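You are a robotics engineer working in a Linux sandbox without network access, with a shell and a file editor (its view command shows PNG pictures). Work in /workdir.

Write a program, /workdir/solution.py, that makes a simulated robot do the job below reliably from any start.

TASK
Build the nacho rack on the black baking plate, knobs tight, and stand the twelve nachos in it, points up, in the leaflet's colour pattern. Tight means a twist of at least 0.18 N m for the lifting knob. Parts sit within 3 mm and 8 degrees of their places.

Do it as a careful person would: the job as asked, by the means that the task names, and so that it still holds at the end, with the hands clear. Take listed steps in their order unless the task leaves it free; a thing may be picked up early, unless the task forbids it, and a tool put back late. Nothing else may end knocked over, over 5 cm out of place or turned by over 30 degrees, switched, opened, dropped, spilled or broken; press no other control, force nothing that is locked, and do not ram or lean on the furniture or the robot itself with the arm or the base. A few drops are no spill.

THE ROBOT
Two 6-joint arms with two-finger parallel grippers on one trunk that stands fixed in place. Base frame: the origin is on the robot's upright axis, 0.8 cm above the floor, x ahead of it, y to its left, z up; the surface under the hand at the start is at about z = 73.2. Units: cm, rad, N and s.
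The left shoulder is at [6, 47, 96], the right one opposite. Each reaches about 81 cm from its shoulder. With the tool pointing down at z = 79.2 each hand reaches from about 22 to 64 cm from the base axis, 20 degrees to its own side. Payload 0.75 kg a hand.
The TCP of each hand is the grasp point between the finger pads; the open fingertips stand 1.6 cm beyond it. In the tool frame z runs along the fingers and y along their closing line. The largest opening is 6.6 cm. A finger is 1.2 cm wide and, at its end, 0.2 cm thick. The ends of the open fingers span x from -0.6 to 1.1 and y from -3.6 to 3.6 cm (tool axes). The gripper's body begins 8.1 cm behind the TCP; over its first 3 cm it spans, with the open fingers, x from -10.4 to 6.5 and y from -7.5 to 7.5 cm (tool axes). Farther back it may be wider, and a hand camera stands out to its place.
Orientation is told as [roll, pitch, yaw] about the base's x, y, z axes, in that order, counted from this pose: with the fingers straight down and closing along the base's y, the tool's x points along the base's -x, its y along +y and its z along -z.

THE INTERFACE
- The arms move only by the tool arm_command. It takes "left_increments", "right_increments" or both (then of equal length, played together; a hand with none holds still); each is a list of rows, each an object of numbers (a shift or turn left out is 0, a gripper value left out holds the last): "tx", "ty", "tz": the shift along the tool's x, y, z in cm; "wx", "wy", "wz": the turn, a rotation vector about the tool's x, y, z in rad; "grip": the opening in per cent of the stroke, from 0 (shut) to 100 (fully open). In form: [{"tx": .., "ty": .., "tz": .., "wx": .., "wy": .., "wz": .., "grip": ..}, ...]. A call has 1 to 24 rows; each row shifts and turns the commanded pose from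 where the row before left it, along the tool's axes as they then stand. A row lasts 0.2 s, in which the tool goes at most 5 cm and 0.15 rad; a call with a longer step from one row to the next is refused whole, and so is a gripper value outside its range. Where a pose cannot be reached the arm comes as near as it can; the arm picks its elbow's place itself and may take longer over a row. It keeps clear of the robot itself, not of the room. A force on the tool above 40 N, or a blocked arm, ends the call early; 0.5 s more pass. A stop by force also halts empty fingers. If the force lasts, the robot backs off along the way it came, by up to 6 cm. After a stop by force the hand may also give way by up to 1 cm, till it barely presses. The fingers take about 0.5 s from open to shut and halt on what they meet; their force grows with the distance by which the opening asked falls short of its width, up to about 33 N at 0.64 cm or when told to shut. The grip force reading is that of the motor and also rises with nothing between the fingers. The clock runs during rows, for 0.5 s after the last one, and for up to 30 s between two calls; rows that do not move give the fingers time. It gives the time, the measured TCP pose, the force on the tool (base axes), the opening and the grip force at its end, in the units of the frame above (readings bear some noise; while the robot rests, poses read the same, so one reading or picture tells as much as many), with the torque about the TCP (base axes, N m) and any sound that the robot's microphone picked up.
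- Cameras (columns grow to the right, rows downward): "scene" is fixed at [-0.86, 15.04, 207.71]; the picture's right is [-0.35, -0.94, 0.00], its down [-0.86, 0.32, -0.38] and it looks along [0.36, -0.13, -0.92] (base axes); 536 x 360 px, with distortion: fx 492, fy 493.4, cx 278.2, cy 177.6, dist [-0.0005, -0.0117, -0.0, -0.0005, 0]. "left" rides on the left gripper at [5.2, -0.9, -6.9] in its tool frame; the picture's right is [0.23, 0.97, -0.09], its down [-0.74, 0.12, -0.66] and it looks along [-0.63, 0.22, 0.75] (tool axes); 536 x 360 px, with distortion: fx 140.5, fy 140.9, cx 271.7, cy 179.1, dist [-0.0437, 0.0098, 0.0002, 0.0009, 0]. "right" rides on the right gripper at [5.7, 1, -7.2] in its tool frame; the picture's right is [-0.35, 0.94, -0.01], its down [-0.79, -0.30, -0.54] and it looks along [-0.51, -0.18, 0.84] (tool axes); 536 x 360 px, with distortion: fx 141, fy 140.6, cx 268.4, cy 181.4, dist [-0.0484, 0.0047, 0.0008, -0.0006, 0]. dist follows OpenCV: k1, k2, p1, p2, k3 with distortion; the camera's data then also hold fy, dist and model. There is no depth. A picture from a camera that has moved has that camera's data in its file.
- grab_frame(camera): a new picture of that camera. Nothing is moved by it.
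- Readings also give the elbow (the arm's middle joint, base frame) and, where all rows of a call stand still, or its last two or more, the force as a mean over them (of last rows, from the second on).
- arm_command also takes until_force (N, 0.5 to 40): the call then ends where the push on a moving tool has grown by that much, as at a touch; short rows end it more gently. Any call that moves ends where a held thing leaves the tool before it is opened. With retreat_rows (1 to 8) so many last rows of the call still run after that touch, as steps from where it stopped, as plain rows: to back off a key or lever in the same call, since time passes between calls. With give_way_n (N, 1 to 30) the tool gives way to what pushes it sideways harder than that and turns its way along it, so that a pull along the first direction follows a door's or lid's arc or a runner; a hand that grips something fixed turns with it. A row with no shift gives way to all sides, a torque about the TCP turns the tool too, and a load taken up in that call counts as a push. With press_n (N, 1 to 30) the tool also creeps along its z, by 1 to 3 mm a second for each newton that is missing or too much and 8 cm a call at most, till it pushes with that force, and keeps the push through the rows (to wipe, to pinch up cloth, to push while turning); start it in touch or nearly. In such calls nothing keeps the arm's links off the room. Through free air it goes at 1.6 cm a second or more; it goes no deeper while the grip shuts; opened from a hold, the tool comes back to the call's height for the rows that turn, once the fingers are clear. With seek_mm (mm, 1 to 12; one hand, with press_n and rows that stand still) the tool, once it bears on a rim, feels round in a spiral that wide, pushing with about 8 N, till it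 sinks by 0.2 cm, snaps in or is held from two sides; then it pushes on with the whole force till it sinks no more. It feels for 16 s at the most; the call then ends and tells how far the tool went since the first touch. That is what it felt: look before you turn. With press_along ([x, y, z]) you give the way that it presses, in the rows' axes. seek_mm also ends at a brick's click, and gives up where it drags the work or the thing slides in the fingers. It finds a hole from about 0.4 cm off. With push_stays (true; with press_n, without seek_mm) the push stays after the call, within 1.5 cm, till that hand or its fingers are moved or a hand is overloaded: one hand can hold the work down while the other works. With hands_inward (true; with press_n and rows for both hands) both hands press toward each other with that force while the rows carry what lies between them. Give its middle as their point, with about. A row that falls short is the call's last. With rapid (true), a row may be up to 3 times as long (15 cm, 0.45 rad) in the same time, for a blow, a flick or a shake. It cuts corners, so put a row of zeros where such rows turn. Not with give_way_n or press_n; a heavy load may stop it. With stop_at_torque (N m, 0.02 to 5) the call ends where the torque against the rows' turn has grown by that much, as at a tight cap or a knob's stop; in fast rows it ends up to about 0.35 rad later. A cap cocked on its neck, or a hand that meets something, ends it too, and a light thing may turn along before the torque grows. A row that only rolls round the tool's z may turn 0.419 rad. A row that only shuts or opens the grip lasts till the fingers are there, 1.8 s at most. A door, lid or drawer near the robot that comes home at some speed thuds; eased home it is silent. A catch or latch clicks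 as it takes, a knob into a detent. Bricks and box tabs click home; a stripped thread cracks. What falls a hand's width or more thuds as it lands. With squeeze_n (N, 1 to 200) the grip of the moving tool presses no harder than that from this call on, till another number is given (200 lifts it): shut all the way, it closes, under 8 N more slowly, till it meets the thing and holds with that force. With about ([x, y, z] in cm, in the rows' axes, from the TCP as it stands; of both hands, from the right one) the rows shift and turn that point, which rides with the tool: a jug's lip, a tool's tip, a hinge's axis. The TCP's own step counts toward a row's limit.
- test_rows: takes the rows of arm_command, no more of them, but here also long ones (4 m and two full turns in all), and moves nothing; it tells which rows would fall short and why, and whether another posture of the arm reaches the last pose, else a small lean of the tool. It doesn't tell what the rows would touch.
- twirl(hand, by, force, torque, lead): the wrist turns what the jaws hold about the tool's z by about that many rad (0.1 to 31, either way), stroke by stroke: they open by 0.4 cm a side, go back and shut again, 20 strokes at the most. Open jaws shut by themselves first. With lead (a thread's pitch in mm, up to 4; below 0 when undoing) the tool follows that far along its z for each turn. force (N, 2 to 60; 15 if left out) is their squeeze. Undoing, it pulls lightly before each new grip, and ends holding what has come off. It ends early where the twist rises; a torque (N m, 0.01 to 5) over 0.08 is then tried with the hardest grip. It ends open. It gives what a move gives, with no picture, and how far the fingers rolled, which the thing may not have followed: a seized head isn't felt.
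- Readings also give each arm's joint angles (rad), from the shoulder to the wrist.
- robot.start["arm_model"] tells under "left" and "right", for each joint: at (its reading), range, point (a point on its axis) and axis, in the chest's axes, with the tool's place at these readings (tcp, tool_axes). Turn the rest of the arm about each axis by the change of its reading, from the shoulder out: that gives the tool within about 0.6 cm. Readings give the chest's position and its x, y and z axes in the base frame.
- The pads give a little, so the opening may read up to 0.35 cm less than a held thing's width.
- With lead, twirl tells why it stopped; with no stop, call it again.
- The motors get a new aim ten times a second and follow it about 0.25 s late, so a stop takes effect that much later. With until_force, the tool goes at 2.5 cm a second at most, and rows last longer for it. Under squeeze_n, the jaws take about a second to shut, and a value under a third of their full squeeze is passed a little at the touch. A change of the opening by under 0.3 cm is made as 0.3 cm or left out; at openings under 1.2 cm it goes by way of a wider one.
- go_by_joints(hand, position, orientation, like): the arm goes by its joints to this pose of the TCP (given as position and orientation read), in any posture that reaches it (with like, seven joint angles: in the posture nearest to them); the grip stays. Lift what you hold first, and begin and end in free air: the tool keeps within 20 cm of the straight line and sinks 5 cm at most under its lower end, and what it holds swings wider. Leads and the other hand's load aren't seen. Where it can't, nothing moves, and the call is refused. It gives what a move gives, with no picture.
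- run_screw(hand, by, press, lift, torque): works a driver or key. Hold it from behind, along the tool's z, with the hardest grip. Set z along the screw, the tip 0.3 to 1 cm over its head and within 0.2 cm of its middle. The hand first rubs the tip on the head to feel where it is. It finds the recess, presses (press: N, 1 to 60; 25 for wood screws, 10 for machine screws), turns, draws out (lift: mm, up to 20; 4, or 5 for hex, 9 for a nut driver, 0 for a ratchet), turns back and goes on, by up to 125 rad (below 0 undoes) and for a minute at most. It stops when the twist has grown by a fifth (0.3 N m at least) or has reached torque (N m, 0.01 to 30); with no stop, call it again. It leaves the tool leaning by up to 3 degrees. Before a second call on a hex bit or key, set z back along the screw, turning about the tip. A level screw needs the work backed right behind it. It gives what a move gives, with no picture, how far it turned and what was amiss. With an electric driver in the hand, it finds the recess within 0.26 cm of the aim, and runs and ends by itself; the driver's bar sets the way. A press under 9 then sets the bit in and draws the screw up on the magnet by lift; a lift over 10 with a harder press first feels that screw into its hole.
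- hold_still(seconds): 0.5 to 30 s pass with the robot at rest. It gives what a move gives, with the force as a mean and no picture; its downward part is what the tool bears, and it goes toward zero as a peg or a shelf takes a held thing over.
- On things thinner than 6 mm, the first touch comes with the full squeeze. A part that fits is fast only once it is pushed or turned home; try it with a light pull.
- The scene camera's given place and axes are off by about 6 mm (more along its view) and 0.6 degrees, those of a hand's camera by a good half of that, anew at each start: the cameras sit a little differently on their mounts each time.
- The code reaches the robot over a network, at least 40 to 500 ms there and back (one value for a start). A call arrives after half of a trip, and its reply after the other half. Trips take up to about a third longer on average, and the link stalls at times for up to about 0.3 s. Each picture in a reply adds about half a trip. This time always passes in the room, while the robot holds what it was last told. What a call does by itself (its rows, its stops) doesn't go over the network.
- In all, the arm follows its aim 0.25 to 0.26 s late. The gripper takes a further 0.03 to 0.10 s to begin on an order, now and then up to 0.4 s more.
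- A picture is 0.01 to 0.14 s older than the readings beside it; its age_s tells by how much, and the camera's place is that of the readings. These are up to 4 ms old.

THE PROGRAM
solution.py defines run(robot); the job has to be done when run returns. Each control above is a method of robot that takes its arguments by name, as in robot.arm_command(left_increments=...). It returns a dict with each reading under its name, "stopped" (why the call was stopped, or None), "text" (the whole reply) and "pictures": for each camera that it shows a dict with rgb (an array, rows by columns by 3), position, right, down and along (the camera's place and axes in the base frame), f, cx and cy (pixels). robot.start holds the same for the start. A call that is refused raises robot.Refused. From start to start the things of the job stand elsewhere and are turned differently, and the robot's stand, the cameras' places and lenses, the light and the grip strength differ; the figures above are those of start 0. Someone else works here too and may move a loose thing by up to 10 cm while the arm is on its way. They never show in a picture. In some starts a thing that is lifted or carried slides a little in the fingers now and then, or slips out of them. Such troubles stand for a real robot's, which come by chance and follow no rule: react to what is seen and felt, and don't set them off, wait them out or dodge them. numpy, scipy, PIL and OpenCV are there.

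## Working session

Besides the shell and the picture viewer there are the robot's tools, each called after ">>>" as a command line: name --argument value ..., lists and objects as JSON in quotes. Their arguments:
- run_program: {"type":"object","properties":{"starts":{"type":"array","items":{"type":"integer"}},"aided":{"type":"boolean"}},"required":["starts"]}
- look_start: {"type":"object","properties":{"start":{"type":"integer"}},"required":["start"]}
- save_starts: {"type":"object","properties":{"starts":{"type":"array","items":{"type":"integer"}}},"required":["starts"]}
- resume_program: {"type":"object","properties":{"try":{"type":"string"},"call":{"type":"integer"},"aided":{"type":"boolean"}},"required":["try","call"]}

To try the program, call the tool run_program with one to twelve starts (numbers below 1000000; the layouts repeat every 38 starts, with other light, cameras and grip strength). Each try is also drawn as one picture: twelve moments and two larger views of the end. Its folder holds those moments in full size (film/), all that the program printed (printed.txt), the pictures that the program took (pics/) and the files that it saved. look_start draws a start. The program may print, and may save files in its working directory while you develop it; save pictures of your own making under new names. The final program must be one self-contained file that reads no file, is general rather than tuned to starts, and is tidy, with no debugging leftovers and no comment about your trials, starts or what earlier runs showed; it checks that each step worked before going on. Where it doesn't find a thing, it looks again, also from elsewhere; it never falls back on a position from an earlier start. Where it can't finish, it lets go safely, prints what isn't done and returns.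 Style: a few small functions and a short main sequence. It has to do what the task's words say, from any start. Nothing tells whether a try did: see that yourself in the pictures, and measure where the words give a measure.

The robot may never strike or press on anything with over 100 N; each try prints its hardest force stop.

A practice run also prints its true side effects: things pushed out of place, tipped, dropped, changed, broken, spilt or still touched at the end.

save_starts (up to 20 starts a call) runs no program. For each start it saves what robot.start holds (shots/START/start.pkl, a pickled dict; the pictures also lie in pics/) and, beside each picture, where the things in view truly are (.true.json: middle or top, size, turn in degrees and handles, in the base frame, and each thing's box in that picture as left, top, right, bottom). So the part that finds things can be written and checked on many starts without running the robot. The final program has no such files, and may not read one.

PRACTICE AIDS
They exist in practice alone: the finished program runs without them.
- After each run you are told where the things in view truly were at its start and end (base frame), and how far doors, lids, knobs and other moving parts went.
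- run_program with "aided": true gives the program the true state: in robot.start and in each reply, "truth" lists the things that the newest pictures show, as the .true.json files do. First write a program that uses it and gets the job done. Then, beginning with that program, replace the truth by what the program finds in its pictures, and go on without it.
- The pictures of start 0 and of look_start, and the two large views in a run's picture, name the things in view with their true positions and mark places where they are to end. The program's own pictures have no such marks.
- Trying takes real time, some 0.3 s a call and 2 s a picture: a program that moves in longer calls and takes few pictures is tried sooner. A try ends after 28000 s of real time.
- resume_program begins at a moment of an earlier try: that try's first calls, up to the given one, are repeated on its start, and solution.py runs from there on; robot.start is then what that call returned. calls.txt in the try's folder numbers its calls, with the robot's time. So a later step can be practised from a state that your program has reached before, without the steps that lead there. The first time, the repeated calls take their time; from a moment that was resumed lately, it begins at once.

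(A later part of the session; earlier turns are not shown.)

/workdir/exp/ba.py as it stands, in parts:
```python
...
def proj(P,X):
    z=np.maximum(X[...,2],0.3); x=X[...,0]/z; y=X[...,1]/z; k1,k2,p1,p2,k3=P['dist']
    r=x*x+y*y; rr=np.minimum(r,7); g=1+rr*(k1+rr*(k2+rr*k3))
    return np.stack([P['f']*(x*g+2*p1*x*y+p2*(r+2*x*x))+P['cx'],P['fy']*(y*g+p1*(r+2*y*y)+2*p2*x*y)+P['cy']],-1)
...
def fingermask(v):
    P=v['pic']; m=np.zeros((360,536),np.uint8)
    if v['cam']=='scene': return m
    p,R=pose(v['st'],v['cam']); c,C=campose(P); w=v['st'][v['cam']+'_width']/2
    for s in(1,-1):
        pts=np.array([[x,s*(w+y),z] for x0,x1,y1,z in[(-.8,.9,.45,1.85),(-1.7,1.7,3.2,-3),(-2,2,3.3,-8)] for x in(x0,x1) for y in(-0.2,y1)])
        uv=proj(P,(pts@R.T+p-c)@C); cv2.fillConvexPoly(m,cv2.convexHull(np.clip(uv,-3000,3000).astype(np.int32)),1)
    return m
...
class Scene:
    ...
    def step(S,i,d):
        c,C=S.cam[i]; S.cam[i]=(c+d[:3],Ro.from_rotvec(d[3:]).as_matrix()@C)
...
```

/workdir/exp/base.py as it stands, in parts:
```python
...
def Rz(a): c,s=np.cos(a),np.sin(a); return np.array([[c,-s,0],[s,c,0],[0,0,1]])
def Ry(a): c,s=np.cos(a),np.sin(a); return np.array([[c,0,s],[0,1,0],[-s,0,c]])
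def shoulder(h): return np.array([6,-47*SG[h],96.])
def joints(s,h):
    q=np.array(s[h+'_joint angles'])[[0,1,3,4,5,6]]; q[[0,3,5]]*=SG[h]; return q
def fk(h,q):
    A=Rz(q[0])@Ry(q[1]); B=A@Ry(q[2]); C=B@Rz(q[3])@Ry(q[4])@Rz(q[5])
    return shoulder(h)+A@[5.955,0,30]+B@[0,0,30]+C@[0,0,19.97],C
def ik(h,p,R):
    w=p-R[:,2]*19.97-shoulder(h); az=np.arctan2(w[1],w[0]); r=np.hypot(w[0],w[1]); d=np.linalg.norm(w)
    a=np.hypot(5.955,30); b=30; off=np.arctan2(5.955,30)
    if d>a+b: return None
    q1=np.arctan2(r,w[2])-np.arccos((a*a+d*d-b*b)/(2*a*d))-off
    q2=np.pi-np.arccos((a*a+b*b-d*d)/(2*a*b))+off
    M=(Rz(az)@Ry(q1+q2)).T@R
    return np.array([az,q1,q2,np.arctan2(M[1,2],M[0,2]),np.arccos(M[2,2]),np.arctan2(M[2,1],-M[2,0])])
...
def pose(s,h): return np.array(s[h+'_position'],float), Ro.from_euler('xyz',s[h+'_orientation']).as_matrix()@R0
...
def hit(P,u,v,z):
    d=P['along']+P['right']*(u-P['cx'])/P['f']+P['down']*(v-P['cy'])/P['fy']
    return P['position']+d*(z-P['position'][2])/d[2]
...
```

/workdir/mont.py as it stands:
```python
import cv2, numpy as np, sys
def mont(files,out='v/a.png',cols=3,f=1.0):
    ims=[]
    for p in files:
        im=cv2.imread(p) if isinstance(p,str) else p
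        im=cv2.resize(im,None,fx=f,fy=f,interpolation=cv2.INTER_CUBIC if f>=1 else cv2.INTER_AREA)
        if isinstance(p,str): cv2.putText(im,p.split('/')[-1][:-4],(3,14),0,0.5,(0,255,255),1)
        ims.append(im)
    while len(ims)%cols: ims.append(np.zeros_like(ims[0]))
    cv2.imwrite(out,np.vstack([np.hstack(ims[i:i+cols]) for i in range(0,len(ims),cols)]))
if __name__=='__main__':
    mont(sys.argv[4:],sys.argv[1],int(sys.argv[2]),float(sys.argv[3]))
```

View /workdir/v/a.png

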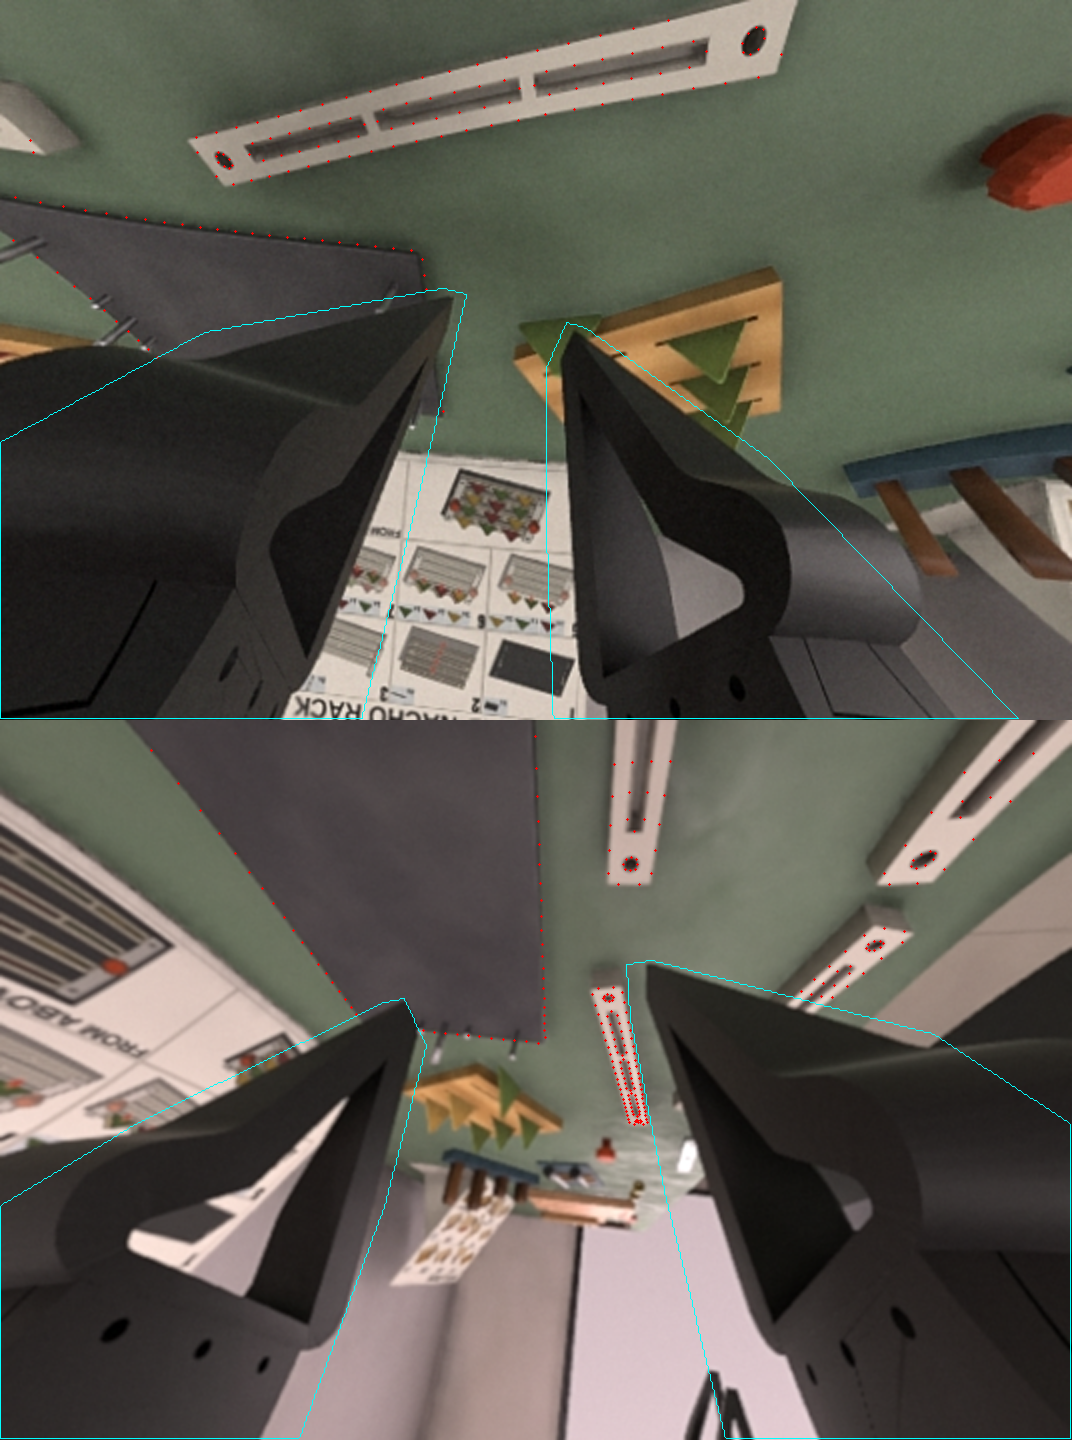

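```bash
cd /workdir
cat > exp/err.py <<'E'
import sys; sys.path.insert(0,'/workdir/exp')
from base import *
from scipy.optimize import least_squares
for run in ['004_start21','004_start19','004_start11']:
    D=pickle.load(open(f'exp/{run}.pkl','rb'))
    for cam in ['scene','left','right']:
        V=[v for v in D if v['cam']==cam and v['good']>0.75 and (cam=='scene' or np.sqrt(np.trace(v['cov'][3:,3:]))<0.006)]
        E=[]
        for v in V:
            (c,C),(t,T)=v['read'],v['true']; dR=T@C.T
            if cam=='scene': print(run,'scene',t-c,np.degrees(Ro.from_matrix(dR).as_rotvec())); continue
            p,R=pose(v['st'],cam); pt=t+dR@(p-c); q=joints(v['st'],cam); A=Rz(q[0])
            w=np.degrees(Ro.from_matrix(dR).as_rotvec())
            E.append(np.r_[pt-p,w,R.T@(pt-p),R.T@w,A.T@(pt-p),A.T@w])
        if E:
            E=np.array(E); print(' ',cam,len(E))
            for nm,k in (('base',0),('tool',6),('arm ',12)): print('    ',nm,E[:,k:k+6].mean(0),E[:,k:k+6].std(0))
E
python3 exp/err.py
```

```text
004_start21 scene [ 0.29 -0.15  0.01] [ 0.35 -0.16  0.08]
  left 16
     base [ 0.1  -0.07  0.01 -1.43  0.26  3.49] [0.41 0.21 0.09 0.59 0.37 0.27]
     tool [ 0.04  0.39  0.02  0.45 -0.47 -3.52] [0.24 0.13 0.07 0.95 1.02 0.3 ]
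     arm  [ 0.13 -0.05  0.01 -1.12 -0.88  3.49] [0.39 0.24 0.09 0.4  0.66 0.27]
  right 20
     base [-0.1  -0.29  0.59  0.98  0.72 -1.51] [0.28 0.22 0.08 0.16 0.36 0.18]
     tool [ 0.34 -0.18 -0.64 -0.57 -0.21  1.59] [0.07 0.1  0.06 0.37 0.92 0.22]
     arm  [-0.29 -0.13  0.59  1.23 -0.17 -1.51] [0.17 0.31 0.08 0.21 0.16 0.18]
004_start19 scene [-0.47 -0.29  0.43] [ 0.47 -0.35  0.23]
  left 24
     base [-0.26 -0.08  0.1  -0.43 -1.    1.07] [0.31 0.3  0.1  0.54 0.22 0.2 ]
     tool [ 0.38 -0.1  -0.12 -0.22 -0.49 -1.01] [0.25 0.2  0.11 0.95 0.68 0.12]
     arm  [-0.11 -0.22  0.1   0.31 -1.12  1.07] [0.23 0.39 0.1  0.34 0.24 0.2 ]
  right 26
     base [-0.4   0.37 -0.18  2.64 -0.22 -4.72] [0.2  0.28 0.15 0.59 0.87 0.34]
     tool [ 0.31  0.35  0.18 -0.91 -1.14  4.85] [0.41 0.18 0.12 1.52 1.57 0.38]
     arm  [-0.04  0.53 -0.18  1.86 -2.01 -4.72] [0.18 0.31 0.15 0.53 0.57 0.34]
004_start11 scene [ 0.35  0.55 -0.38] [-0.05 -0.55  0.11]
  left 21
     base [ 0.2   0.12 -0.29  0.74  0.26 -3.08] [0.13 0.2  0.04 0.56 0.45 0.15]
     tool [-0.13  0.23  0.31 -0.08  0.6   3.13] [0.14 0.1  0.04 0.57 0.35 0.07]
     arm  [ 0.04  0.22 -0.29  0.3   0.7  -3.08] [0.15 0.2  0.04 0.51 0.54 0.15]
  right 15
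     base [ 0.18 -0.27  0.19  0.3   0.94  1.36] [0.13 0.17 0.07 0.5  0.34 0.19]
     tool [ 0.1  -0.28 -0.23 -0.87 -0.05 -1.28] [0.15 0.15 0.07 0.64 0.62 0.16]
     arm  [-0.09 -0.31  0.19  0.89  0.51  1.36] [0.16 0.16 0.07 0.4  0.37 0.19]
```

```bash
cd /workdir; cat > exp/err2.py <<'E'
import sys; sys.path.insert(0,'/workdir/exp')
from base import *
from scipy.optimize import least_squares
ex=lambda w:Ro.from_rotvec(w).as_matrix()
def pred(v,x):
    cam=v['cam']; c,C=v['read']; p,R=pose(v['st'],cam); q=joints(v['st'],cam); qc=ik(cam,*v['cmd'][cam])
    grav=np.array([0,np.sin(q[1]+.2)*.6+np.sin(q[1]+q[2])*.4,np.sin(q[1]+q[2]),0,0,0])
    A=Rz(q[0])@Ry(q[1]+q[2]); tq=np.cross(R[:,2]-.2*R[:,0],[0,0,-1]); grav[3]=tq@A[:,2]; grav[4]=tq@(A@Rz(q[3]))[:,1]; grav[5]=tq@R[:,2]
    dq=x[6:12]+x[18:24]*grav+x[24:30]*np.tanh((q-qc)/.01)
    p0,Ra=fk(cam,q); p1,Rb=fk(cam,q+dq); B=ex(x[15:18]); dR=B@Rb@Ra.T
    pt=p+(p1-p0)+x[12:15]+np.cross(x[15:18],p-shoulder(cam))
    return pt+dR@(c-p+R@x[:3]),dR@R@ex(x[3:6])@R.T@C,pt
sig0=np.r_[[.3]*3,[.005]*3,[.01]*3,[.04]*3,[.5]*3,[.01]*3,[.02]*6,[.01]*6]
for run in ['004_start21','004_start19','004_start11']:
    D=pickle.load(open(f'exp/{run}.pkl','rb'))
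    for cam in ['left','right']:
        V=[v for v in D if v['cam']==cam and v['good']>0.75 and np.sqrt(np.trace(v['cov'][3:,3:]))<0.006]
        print(run,cam,len(V))
        for nm,use in (('joints',np.r_[0:12]),('+shift',np.r_[0:15]),('+grav',np.r_[0:15,18:24]),('all',np.r_[0:30])):
            def errs(y):
                x=np.zeros(30); x[use]=y; out=[]
                for v in V:
                    c,C,pt=pred(v,x); t,T=v['true']; w=Ro.from_matrix(T@C.T).as_rotvec(); out.append(np.r_[t-c+np.cross(w,pt-c),w])
                return np.array(out)
            r=least_squares(lambda y:np.r_[(errs(y)/[.04,.04,.04,.002,.002,.002]).ravel(),y/sig0[use]],np.zeros(len(use)),loss='soft_l1')
            e=errs(r.x); x=np.zeros(30); x[use]=r.x
            print('  %-7s'%nm,e[:,:3].std(0),np.degrees(e[:,3:].std(0)),*(['mount',x[:3],np.degrees(x[3:6]),'dq',np.degrees(x[6:12])] if nm in('joints','+shift') else []),*([x[12:15]] if nm=='+shift' else []),*([np.degrees(x[15:])] if nm=='all' else []))
E
python3 exp/err2.py
```

```text
004_start21 left 16
  joints  [0.05 0.08 0.06] [0.07 0.13 0.09] mount [0.07 0.53 0.18] [ 0.25  0.04 -0.05] dq [ 0.07 -0.61  0.67 -1.17 -1.11 -2.89]
  +shift  [0.03 0.03 0.04] [0.06 0.13 0.06] mount [0.03 0.54 0.08] [ 0.29  0.05 -0.05] dq [ 0.32 -0.22 -0.07 -1.13 -0.8  -2.69] [-0.37  0.05 -0.13]
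  +grav   [0.03 0.03 0.04] [0.06 0.11 0.06]
  all     [0.03 0.02 0.04] [0.06 0.1  0.06] [-0.01  0.15  0.14 -0.    0.07 -0.21 -0.17 -0.32 -0.47  0.01  0.   -0.01  0.09 -0.04  0.06]
004_start21 right 20
  joints  [0.05 0.02 0.04] [0.08 0.16 0.05] mount [ 0.31 -0.15 -0.57] [-0.07 -0.18  0.03] dq [-0.52 -0.19  0.25  1.33 -0.09  0.38]
  +shift  [0.05 0.02 0.03] [0.07 0.15 0.04] mount [ 0.3  -0.17 -0.57] [-0.06 -0.16  0.03] dq [-0.48  0.09 -0.18  1.34  0.03  0.42] [-0.11 -0.14  0.02]
  +grav   [0.05 0.01 0.03] [0.06 0.14 0.04]
  all     [0.05 0.01 0.02] [0.06 0.14 0.04] [-0.14 -0.06 -0.24 -0.    0.18 -0.38 -0.24 -0.14  0.02  0.02  0.    0.01  0.01 -0.   -0.02]
004_start19 left 24
  joints  [0.04 0.14 0.05] [0.11 0.11 0.09] mount [ 0.49  0.07 -0.16] [ 0.03  0.31 -0.03] dq [-0.55 -0.44  0.72  0.37 -1.66 -1.66]
  +shift  [0.02 0.03 0.04] [0.11 0.09 0.05] mount [ 0.46  0.1  -0.19] [ 0.09  0.31 -0.03] dq [-0.07  0.11 -0.31  0.42 -1.21 -1.25] [-0.56 -0.08 -0.09]
  +grav   [0.02 0.03 0.03] [0.1  0.08 0.05]
  all     [0.02 0.02 0.02] [0.06 0.08 0.04] [ 0.08  0.32 -0.05  0.   -0.17  0.01 -0.17 -0.11 -0.31 -0.01  0.   -0.01 -0.05 -0.    0.03]
004_start19 right 26
  joints  [0.1  0.17 0.13] [0.17 0.2  0.14] mount [0.48 0.08 0.44] [ 0.05 -0.12  0.03] dq [-0.06 -1.06  1.42  1.72 -2.44  3.93]
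  +shift  [0.05 0.04 0.07] [0.15 0.18 0.08] mount [0.38 0.06 0.18] [ 0.04 -0.04  0.03] dq [-0.63  0.16 -0.44  1.74 -1.89  3.4 ] [-0.88 -0.13 -0.16]
  +grav   [0.05 0.04 0.07] [0.14 0.19 0.06]
  all     [0.05 0.03 0.07] [0.13 0.19 0.06] [ 0.1  -0.19 -0.31  0.    0.1   0.18  0.15 -0.07  0.62 -0.02 -0.01  0.   -0.01 -0.01 -0.07]
004_start11 left 21
  joints  [0.03 0.06 0.04] [0.07 0.08 0.07] mount [-0.21  0.16  0.25] [-0.03  0.22  0.03] dq [ 0.12  0.31 -0.43  0.27  0.82  3.1 ]
  +shift  [0.02 0.01 0.02] [0.05 0.08 0.05] mount [-0.19  0.14  0.23] [-0.06  0.21  0.03] dq [-0.11 -0.    0.1   0.24  0.64  2.9 ] [ 0.29 -0.   -0.02]
  +grav   [0.02 0.01 0.02] [0.04 0.09 0.04]
  all     [0.02 0.01 0.02] [0.04 0.09 0.04] [ 0.11  0.07 -0.05  0.   -0.08  0.17 -0.22 -0.22 -0.43  0.01 -0.   -0.01  0.04  0.01  0.05]
004_start11 right 15
  joints  [0.03 0.05 0.04] [0.09 0.06 0.07] mount [-0.05 -0.22 -0.26] [ 0.04 -0.29 -0.02] dq [-0.62  0.26 -0.25  1.15  0.94 -2.46]
  +shift  [0.02 0.04 0.05] [0.09 0.06 0.07] mount [-0.04 -0.21 -0.3 ] [ 0.05 -0.3  -0.02] dq [-0.56  0.05 -0.08  1.15  0.98 -2.39] [ 0.1   0.03 -0.13]
  +grav   [0.02 0.03 0.04] [0.1  0.06 0.06]
  all     [0.02 0.03 0.04] [0.1  0.07 0.05] [-0.03 -0.04 -0.25 -0.    0.25  0.3  -0.07 -0.21  0.05  0.01  0.03  0.03  0.02  0.   -0.07]
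```

```bash
cd /workdir
python3 - <<'E'
import cv2, numpy as np
from mont import mont
out=[]
for i in range(38):
    im=cv2.imread(f'shots/{i}/pics/000_scene.png'); f=im.astype(float)+8
    m=((f[...,2]/f[...,1]>1.9)&(f[...,2]>120)).astype(np.uint8)
    n,l,st,c=cv2.connectedComponentsWithStats(m)
    sc=[st[k,4]*f[...,2][l==k].mean()**3*min(st[k,2:4])/max(st[k,2:4]) for k in range(1,n)]
    p=cv2.copyMakeBorder(im,20,20,20,20,0)
    for k in np.argsort(sc)[::-1][:2]+1:
        x,y=c[k].astype(int)+20; t=cv2.resize(p[y-16:y+16,x-16:x+16],(112,112),interpolation=cv2.INTER_CUBIC); cv2.putText(t,str(i),(2,12),0,0.4,(255,255,255)); out.append(t)
mont(out,'v/a.png',13,1)
E
```

```text
(no output)
```

View /workdir/v/a.png

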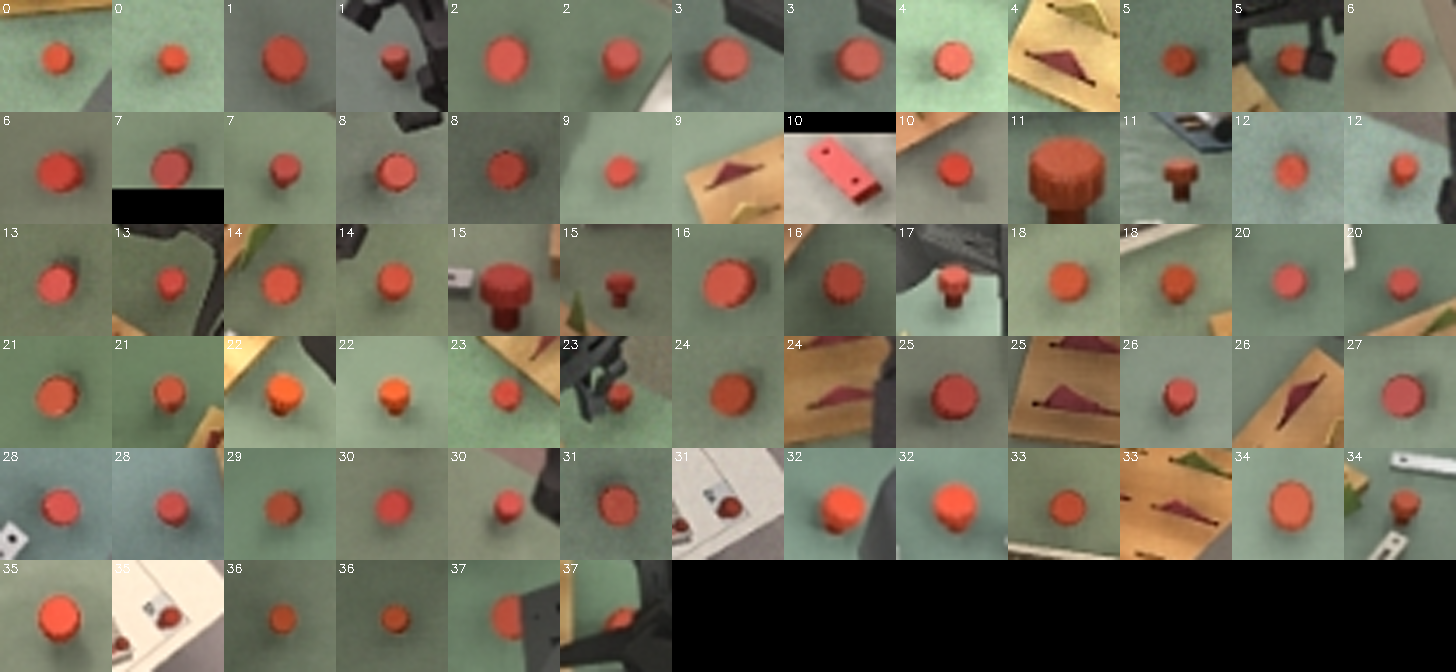

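```bash
cd /workdir; cat > exp/rect.py <<'E'
import sys; sys.path.insert(0,'/workdir/exp')
from ba import *
from mont import mont
V=pickle.load(open('runs/004_start11/log.pkl','rb'))['pics']; D=pickle.load(open('exp/004_start11.pkl','rb')); s=1.019; h=73.9
def rec(i,o,u,v,ext,N=400):
    g=np.linspace(-ext,ext,N)*s; X=o+g[None,:,None]*u-g[:,None,None]*v; c,C=D[i]['true']; uv=proj(V[i]['pic'],(X-c)@C).astype(np.float32)
    im=cv2.remap(V[i]['pic']['rgb'][:,:,::-1].copy(),uv[...,0],uv[...,1],cv2.INTER_CUBIC); im=np.clip(im*1.3,0,255).astype(np.uint8)
    for a in range(-int(ext),int(ext)+1):
        for b in range(-int(ext),int(ext)+1): cv2.circle(im,(int((a/ext+1)*N/2),int((b/ext+1)*N/2)),2 if a==0 or b==0 else 1,(255,255,0),-1)
    cv2.putText(im,str(i),(2,12),0,.5,(255,255,255)); return im
def best(o,n,k,f=lambda d:1):
    sc=[]
    for i in range(len(V)):
        c,C=D[i]['true']; X=(o-c)@C; uv=proj(V[i]['pic'],X); d=np.linalg.norm(o-c)
        ok=D[i]['good']>.8 and X[2]>0 and (uv>35).all() and (uv<[500,330]).all() and not fingermask(V[i])[int(uv[1])-15:int(uv[1])+15,int(uv[0])-15:int(uv[0])+15].any()
        sc.append(ok*(abs((c-o)@n)/d if n is not None else np.hypot(*(c-o)[:2])**3/d**3)/d*V[i]['pic']['f'])
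    return np.argsort(sc)[::-1][:k]
a=np.radians(71); u=np.array([np.cos(a),np.sin(a),0]); n=np.array([-u[1],u[0],0]); Z=np.array([0,0,1.])
o=np.array([51.43,-16.48,h+1.4*s]); out=[rec(i,o,u,n,9) for i in best(o,Z,4)]
o=np.array([46.4,26.8,h+2*s]); a=np.radians(97); u=np.array([np.cos(a),np.sin(a),0]); out+=[rec(i,o,u,Z,3.2) for i in best(o,np.cross(u,Z),4)]
P=dict(V[0]['pic']); P['position']=D[0]['true'][0]; P['right'],P['down'],P['along']=D[0]['true'][1].T
o=hit(P,276.6,338.2,h)+2*s*Z; print(o)
for i in best(o,None,4):
    u=np.cross(Z,D[i]['true'][0]-o); out.append(rec(i,o,u/np.linalg.norm(u),Z,3.2))
mont(out,'v/a.png',4,1)
E
python3 exp/rect.py
```

```text
[ 27.44 -26.37  75.94]
```

View /workdir/v/a.png

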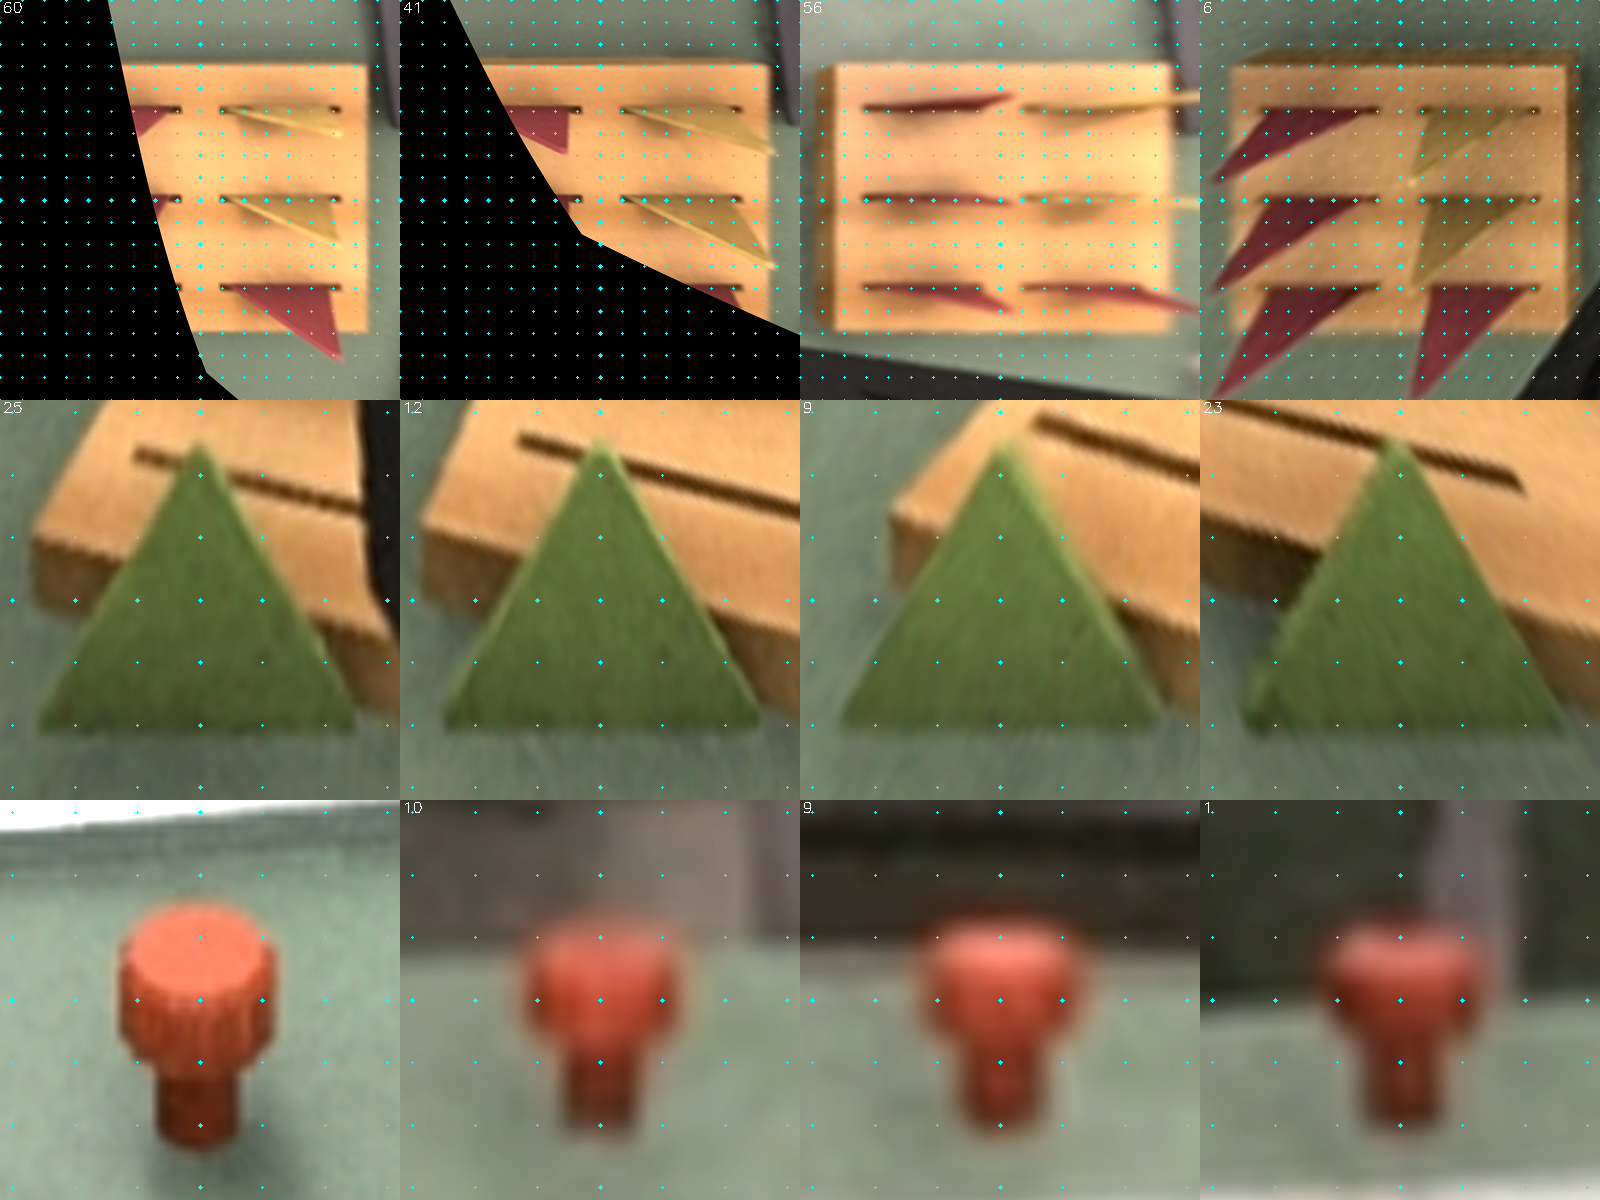

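```bash
cd /workdir; mkdir -p src
cat > src/a_geometry.py <<'E'
"""Builds the nacho rack on the baking plate and loads it as the leaflet shows.

Edge models of the parts are matched in every picture. One Kalman filter holds the poses of
the parts together with the errors of the arms and cameras, so looking also calibrates.
Lengths are in cm, angles in rad, and poses are 4 x 4 matrices in the base frame.
"""
import itertools

import cv2
import numpy as np
from numpy.linalg import inv, norm
from scipy.optimize import linear_sum_assignment
from scipy.spatial import ConvexHull, cKDTree
from scipy.spatial.transform import Rotation

DEG = np.pi / 180


class Trouble(Exception):
    """A step did not work."""


# ---------------------------------------------------------------- poses

def shift(x=0.0, y=0.0, z=0.0):
    pose = np.eye(4)
    pose[:3, 3] = x, y, z
    return pose


def turn(x=0.0, y=0.0, z=0.0):
    pose = np.eye(4)
    pose[:3, :3] = cv2.Rodrigues(np.array([x, y, z], float))[0]
    return pose


def frame(step):
    return shift(*step[:3]) @ turn(*step[3:])


def step_of(pose):
    return np.r_[pose[:3, 3], Rotation.from_matrix(pose[:3, :3]).as_rotvec()]


def apply(pose, points):
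    return np.asarray(points) @ pose[:3, :3].T + pose[:3, 3]


def adjoint(pose):
    """Carries a small step in the pose's own axes over to the frame that the pose is given in."""
    axes = pose[:3, :3]
    matrix = np.zeros((6, 6))
    matrix[:3, :3] = matrix[3:, 3:] = axes
    matrix[:3, 3:] = np.cross(pose[:3, 3], axes.T).T
    return matrix


def yaw_of(pose):
    return np.arctan2(pose[1, 0], pose[0, 0])


def grid(*axes):
    return np.array(list(itertools.product(*axes)), float)


def spread(xy, z, tilt, yaw):
    """Standard deviations of a pose, from cm and degrees."""
    return np.array([xy, xy, z, tilt * DEG, tilt * DEG, yaw * DEG])


E
cat > src/b_shapes.py <<'E'
# ---------------------------------------------------------------- the parts, at nominal size

def box(half_x, half_y, low, high):
    return grid((-half_x, half_x), (-half_y, half_y), (low, high))


def oblong(x, y, half_x, half_y, z):
    return np.array([[x + i * half_x, y + j * half_y, z] for i, j in ((1, 1), (-1, 1), (-1, -1), (1, -1))])


def circle(x, radius, z, count=10):
    angle = np.arange(count) * 2 * np.pi / count
    radius = radius / np.cos(np.pi / count)
    return np.c_[x + radius * np.cos(angle), radius * np.sin(angle), np.full(count, z)]


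def edge(a, b, face, other, room, step):
    """Rows of point, outward way, the face's normal, the next face's normal and the room to the next edge."""
    count = max(1, round(norm(b - a) / step))
    out = np.cross(b - a, face) / norm(b - a)
    return [np.r_[a + (b - a) * (i + 0.5) / count, out, face, other, room] for i in range(count)]


def rim(corners, room, step):
    """The edges round a top face, or round an opening in it where the corners run clockwise."""
    rows = []
    for a, b in zip(corners, np.roll(corners, -1, 0)):
        rows += edge(a, b, (0, 0, 1), (0, 0, -1), room, min(step, max(norm(b - a) / 3, 0.3)))
    return rows


def outline(corners, room, step):
    """The edges of a convex body, each of which counts where it lies on the silhouette."""
    hull, rows = ConvexHull(corners), []
    for simplex, plane, neighbours in zip(hull.simplices, hull.equations, hull.neighbors):
        for k, other in enumerate(hull.equations[neighbours]):
            if plane[:3] @ other[:3] < 0.9999:
                a, b = corners[np.delete(simplex, k)]
                if np.cross(b - a, plane[:3]) @ (corners[simplex[k]] - a) > 0:
                    a, b = b, a
                rows += edge(a, b, plane[:3], other[:3], room, step)
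    return rows


class Shape:
    """Edges to match, convex bodies, and the colour weights whose sum drops across an edge."""

    def __init__(self, name, edges, bodies, tint, scales=True):
        self.name, self.edges, self.bodies, self.scales = name, np.array(edges), bodies, scales
        self.tint = np.float32(tint)
        self.planes = [np.unique(ConvexHull(body).equations.round(6), axis=0) for body in bodies]
        self.corners = np.vstack(bodies)


E
cat > src/c_vision.py <<'E'
# ---------------------------------------------------------------- pictures

def camera_pose(picture):
    pose = shift(*picture["position"])
    u, _, v = np.linalg.svd(np.stack([picture["right"], picture["down"], picture["along"]], 1))
    pose[:3, :3] = u @ v
    return pose


class View:
    """A picture, with its colours balanced on the table's green."""

    def __init__(self, picture):
        self.picture = picture
        self.rgb = cv2.GaussianBlur(np.float32(picture["rgb"]), (0, 0), 0.6)
        self.size = np.array(self.rgb.shape[1::-1])
        self.pose = camera_pose(picture)

    def project(self, points):
        """Pixels of points in the camera's frame; those outside the lens' field go far off."""
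        lens = self.picture
        k1, k2, p1, p2, k3 = lens["dist"]
        depth = np.maximum(points[..., 2], 1e-3)
        x, y = points[..., 0] / depth, points[..., 1] / depth
        r = x * x + y * y
        gain = 1 + r * (k1 + r * (k2 + r * k3))
        u = lens["f"] * (x * gain + 2 * p1 * x * y + p2 * (r + 2 * x * x)) + lens["cx"]
        v = lens["fy"] * (y * gain + p1 * (r + 2 * y * y) + 2 * p2 * x * y) + lens["cy"]
        sound = (r < 6) & (1 + r * (3 * k1 + r * (5 * k2 + 7 * r * k3)) > 0.3)
        return np.where(sound[..., None], np.stack([u, v], -1), -1000.0)

    def within(self, pixels, border=3):
        return ((pixels >= border) & (pixels < self.size - 1 - border)).all(-1)

    def sample(self, pixels):
        return cv2.remap(self.rgb, np.float32(pixels), None, cv2.INTER_LINEAR, borderMode=cv2.BORDER_REPLICATE)

    def balance(self, pixels):
        colours = self.sample(pixels[None])[0] + 1
        colours = colours[colours[:, 1] > 30]
        if len(colours) < 20:
            self.rgb /= 110
            return
        green = colours[:, 1] / colours[:, 0] + 0.3 * np.minimum(colours[:, 1] / colours[:, 2], 1.4)
        low, high = np.percentile(green, (55, 92))
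        table = np.median(colours[(green >= low) & (green <= high)], axis=0)
        self.rgb *= np.float32((0.78, 1.0, 0.8)) / table


def crossed(planes, eye, points):
    """Which of the lines from the eye to the points pass through a convex body."""
    start = planes[:, :3] @ eye + planes[:, 3]
    rate = (points - eye) @ planes[:, :3].T
    at = -start / np.where(abs(rate) < 1e-9, 1e-9, rate)
    enter = np.where(rate <= -1e-9, at, 0).max(1)
    leave = np.where(rate > -1e-9, at, 1).min(1)
    return np.maximum(enter, 0) < np.minimum(leave, 1)


class Match:
    """Fits a shape's edges to a view, near a pose and within that pose's covariance.

    The result is a step in the shape's own axes, followed by a change of scale.
    """
    ACROSS = np.arange(-3.5, 3.6, 0.5)

    def __init__(self, view, shape, pose, scale, covariance, hidden):
        self.view, self.shape, self.start, self.scale, self.hidden = view, shape, pose, scale, hidden
        self.step, self.quality, self.count = np.zeros(7), 0.0, 0
        self.covariance = covariance + 1e-10 * np.eye(7)
        self.prior = inv(self.covariance)
        if self.choose_edges():
            self.search(1.0)
            self.search(0.25)
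        for width in (1.2, 0.7, 0.45):
            if (width < 1 or self.choose_edges()) and self.count:
                self.refine(width)

    @property
    def pose(self):
        return self.start @ frame(self.step[:6])

    def choose_edges(self):
        rows = self.shape.edges
        sight = (inv(self.pose) @ self.view.pose)[:3, 3] - rows[:, :3] * self.scale
        self.rows = rows[((sight * rows[:, 6:9]).sum(1) > 0) & ((sight * rows[:, 9:12]).sum(1) < 0)]
        pixels, _, _, room = self.lay_out()
        self.rows = self.rows[self.view.within(pixels) & (room > 1.2)]
        self.rows = self.rows[~self.hidden(apply(self.pose, self.rows[:, :3] * self.scale))]
        self.count = len(self.rows) if len(self.rows) >= 8 else 0
        return self.count

    def lay_out(self):
        """The edges' pixels, their outward normals, how a step moves them and their room in pixels."""
        rows, size, project = self.rows, self.scale + self.step[6], self.view.project
        seen = inv(self.view.pose) @ self.pose
        points = apply(seen, rows[:, :3] * size)
        pixels = project(points)
        rate = (project(points[:, None] + 1e-3 * seen[:3, :3].T) - pixels[:, None]) * 1e3
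        along = np.einsum("nij,ni->nj", rate, np.cross(rows[:, 6:9], rows[:, 3:6]))
        normal = along[:, ::-1] * (-1, 1) / (norm(along, axis=1)[:, None] + 1e-9)
        slope = np.einsum("nij,nj->ni", rate, normal)
        moves = np.c_[slope, np.cross(rows[:, :3] * size, slope), (rows[:, :3] * slope).sum(1)]
        is_rim = (rows[:, 6:9] * rows[:, 9:12]).sum(1) < -0.999
        room = rows[:, 12] * np.where(is_rim, abs((slope * rows[:, 3:6]).sum(1)), norm(slope, axis=1))
        return pixels, normal, moves, room

    def drops(self, pixels, normal, across):
        """How much the shape's colour falls off at distances across each edge."""
        line = pixels[:, None] + across[:, None] * normal[:, None]
        side = (normal[:, ::-1] * (-1, 1))[:, None]
        level = sum(self.view.sample(line + k * side) for k in (-1, 0, 1)) @ self.shape.tint / 3
        return -np.gradient(level, across, axis=1)

    def search(self, share):
        """Looks through a wide uncertainty with ever narrower clouds of trial steps."""
        pixels, normal, moves, _ = (part[::1 + self.count // 120] for part in self.lay_out())
        cloud = self.covariance * share ** 2
        doubt = np.percentile(np.sqrt(((moves @ cloud) * moves).sum(1)), 90)
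        if doubt < 0.8:
            return
        span = int(min(3 * doubt + 4, 70))
        score = np.tanh(self.drops(pixels, normal, np.arange(-span, span + 1.0)) / 0.12).clip(0) ** 2
        chance, mean = np.random.default_rng(0), np.zeros(7)
        for blur in np.geomspace(max(doubt / 4, 1.0), 0.8, 6):
            soft = cv2.GaussianBlur(score, (2 * int(3 * blur) + 1, 1), blur) * np.sqrt(blur)
            steps = mean + chance.standard_normal((500, 7)) @ np.linalg.cholesky(cloud).T
            at = np.rint(steps @ moves.T + span).astype(int).clip(0, 2 * span)
            whole = steps + self.step
            worth = 60 * soft[np.arange(len(soft)), at].mean(1) - 0.5 * ((whole @ self.prior) * whole).sum(1)
            best = steps[np.argsort(-worth)[:30]]
            mean, cloud = best[:10].mean(0), np.cov(best.T) + 0.05 * cloud
        self.step += mean

    def refine(self, width):
        pixels, normal, moves, _ = self.lay_out()
        drop = self.drops(pixels, normal, self.ACROSS)
        before, here, after = drop[:, :-2], drop[:, 1:-1], drop[:, 2:]
        peaks = here * (here >= before) * (here > after) * np.exp(-0.5 * (self.ACROSS[1:-1] / (2.5 * width)) ** 2)
        at = np.arange(len(drop)), peaks.argmax(1)
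        bend = np.maximum(2 * here[at] - before[at] - after[at], 1e-6)
        offset = self.ACROSS[1:-1][at[1]] + 0.25 * (after[at] - before[at]) / bend
        clear = ((here[at] * (peaks[at] > 0) - 0.025) / 0.035).clip(0, 1)
        aim = offset + moves @ self.step
        for _ in range(3):
            weight = clear / (1 + ((aim - moves @ self.step) / width) ** 2) ** 2
            weight = weight / (0.3 ** 2 * (1 + weight.sum() / 40))
            common = (weight @ moves) / (weight.sum() + 1 / 0.2 ** 2)
            lever = (moves - common).T * weight
            self.information, self.pull = lever @ moves, lever @ aim
            self.step = np.linalg.solve(self.information + self.prior, self.pull)
        self.fits = clear * (abs(aim - moves @ self.step) < 0.8)
        self.quality = self.fits.mean()


E
cat > exp/fitshape.py <<'E'
import sys,pickle; sys.path.insert(0,'/workdir/exp'); sys.path.insert(0,'/workdir')
exec(''.join(open(f'/workdir/src/{n}.py').read() for n in ('a_geometry','b_shapes','c_vision')))
import base, ba
from mont import mont
from scipy.optimize import least_squares
def T(p,R): M=shift(*p); M[:3,:3]=R; return M
MOUNT={('21','left'):[0.03,0.54,0.08,.29,.05,0],('21','right'):[.3,-.17,-.57,-.06,-.16,0],('19','left'):[.46,.1,-.19,.09,.31,0],('19','right'):[.38,.06,.18,.04,-.04,0],('11','left'):[-.19,.14,.23,-.06,.21,0],('11','right'):[-.04,-.21,-.3,.05,-.3,0]}
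def finger(g,s):
    c=np.array([[x,s*y,z] for xs,ys,z in (((g[0],g[1]),(g[2],g[3]),g[4]),((g[5],g[6]),(g[7],g[8]),-1.5)) for x in xs for y in ys])
    return c
g=np.array([-.6,.6,0,.15,1.6,-.9,.9,0,1.7])
def draw(view,pts,f=3):
    im=cv2.resize(np.clip(view.picture['rgb'][:,:,::-1]*1.5,0,255).astype(np.uint8),None,fx=f,fy=f,interpolation=cv2.INTER_CUBIC)
    for u in pts: cv2.circle(im,tuple(np.round((u+.5)*f-.5).astype(int).tolist()),1,(0,0,255),-1)
    return im
if __name__=='__main__':
    out=[]
    for run,cam,k in (('19','left',0),('19','left',2),('11','right',0),('11','right',2)):
        V=[v for v in pickle.load(open(f'runs/004_start{run}/log.pkl','rb'))['pics'] if v['cam']==cam][k::4]
        v=V[0]; P=dict(v['pic']); P['rgb']=np.mean([v['pic']['rgb'] for v in V],0); view=View(P)
        M=inv(T(*base.pose(v['st'],cam)))@view.pose; m=MOUNT[run,cam]; M[:3,3]+=m[:3]; M[:3,:3]=turn(*np.radians(m[3:]))[:3,:3]@M[:3,:3]
        pts=np.vstack([np.array(outline(finger(g,s),1,.15))[:,:3]+[0,s*v['st'][cam+'_width']/2,0] for s in(1,-1)])
        print([v['st'][cam+'_width'] for v in V])
        out.append(draw(view,view.project(apply(inv(M),pts)))[300:800,380:1180])
    mont(out,'v/a.png',2,1)
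E
python3 exp/fitshape.py
```

```text
[6.6, 6.6, 6.6, 6.6, 6.58, 6.6, 6.6, 6.58]
[3.31, 3.31, 3.31, 3.31, 3.26, 3.31, 3.31]
[6.6, 6.58, 6.6, 6.6, 6.58, 6.58, 6.58, 6.58]
[3.3, 3.28, 3.3, 3.3, 3.28, 3.28, 3.28]
```

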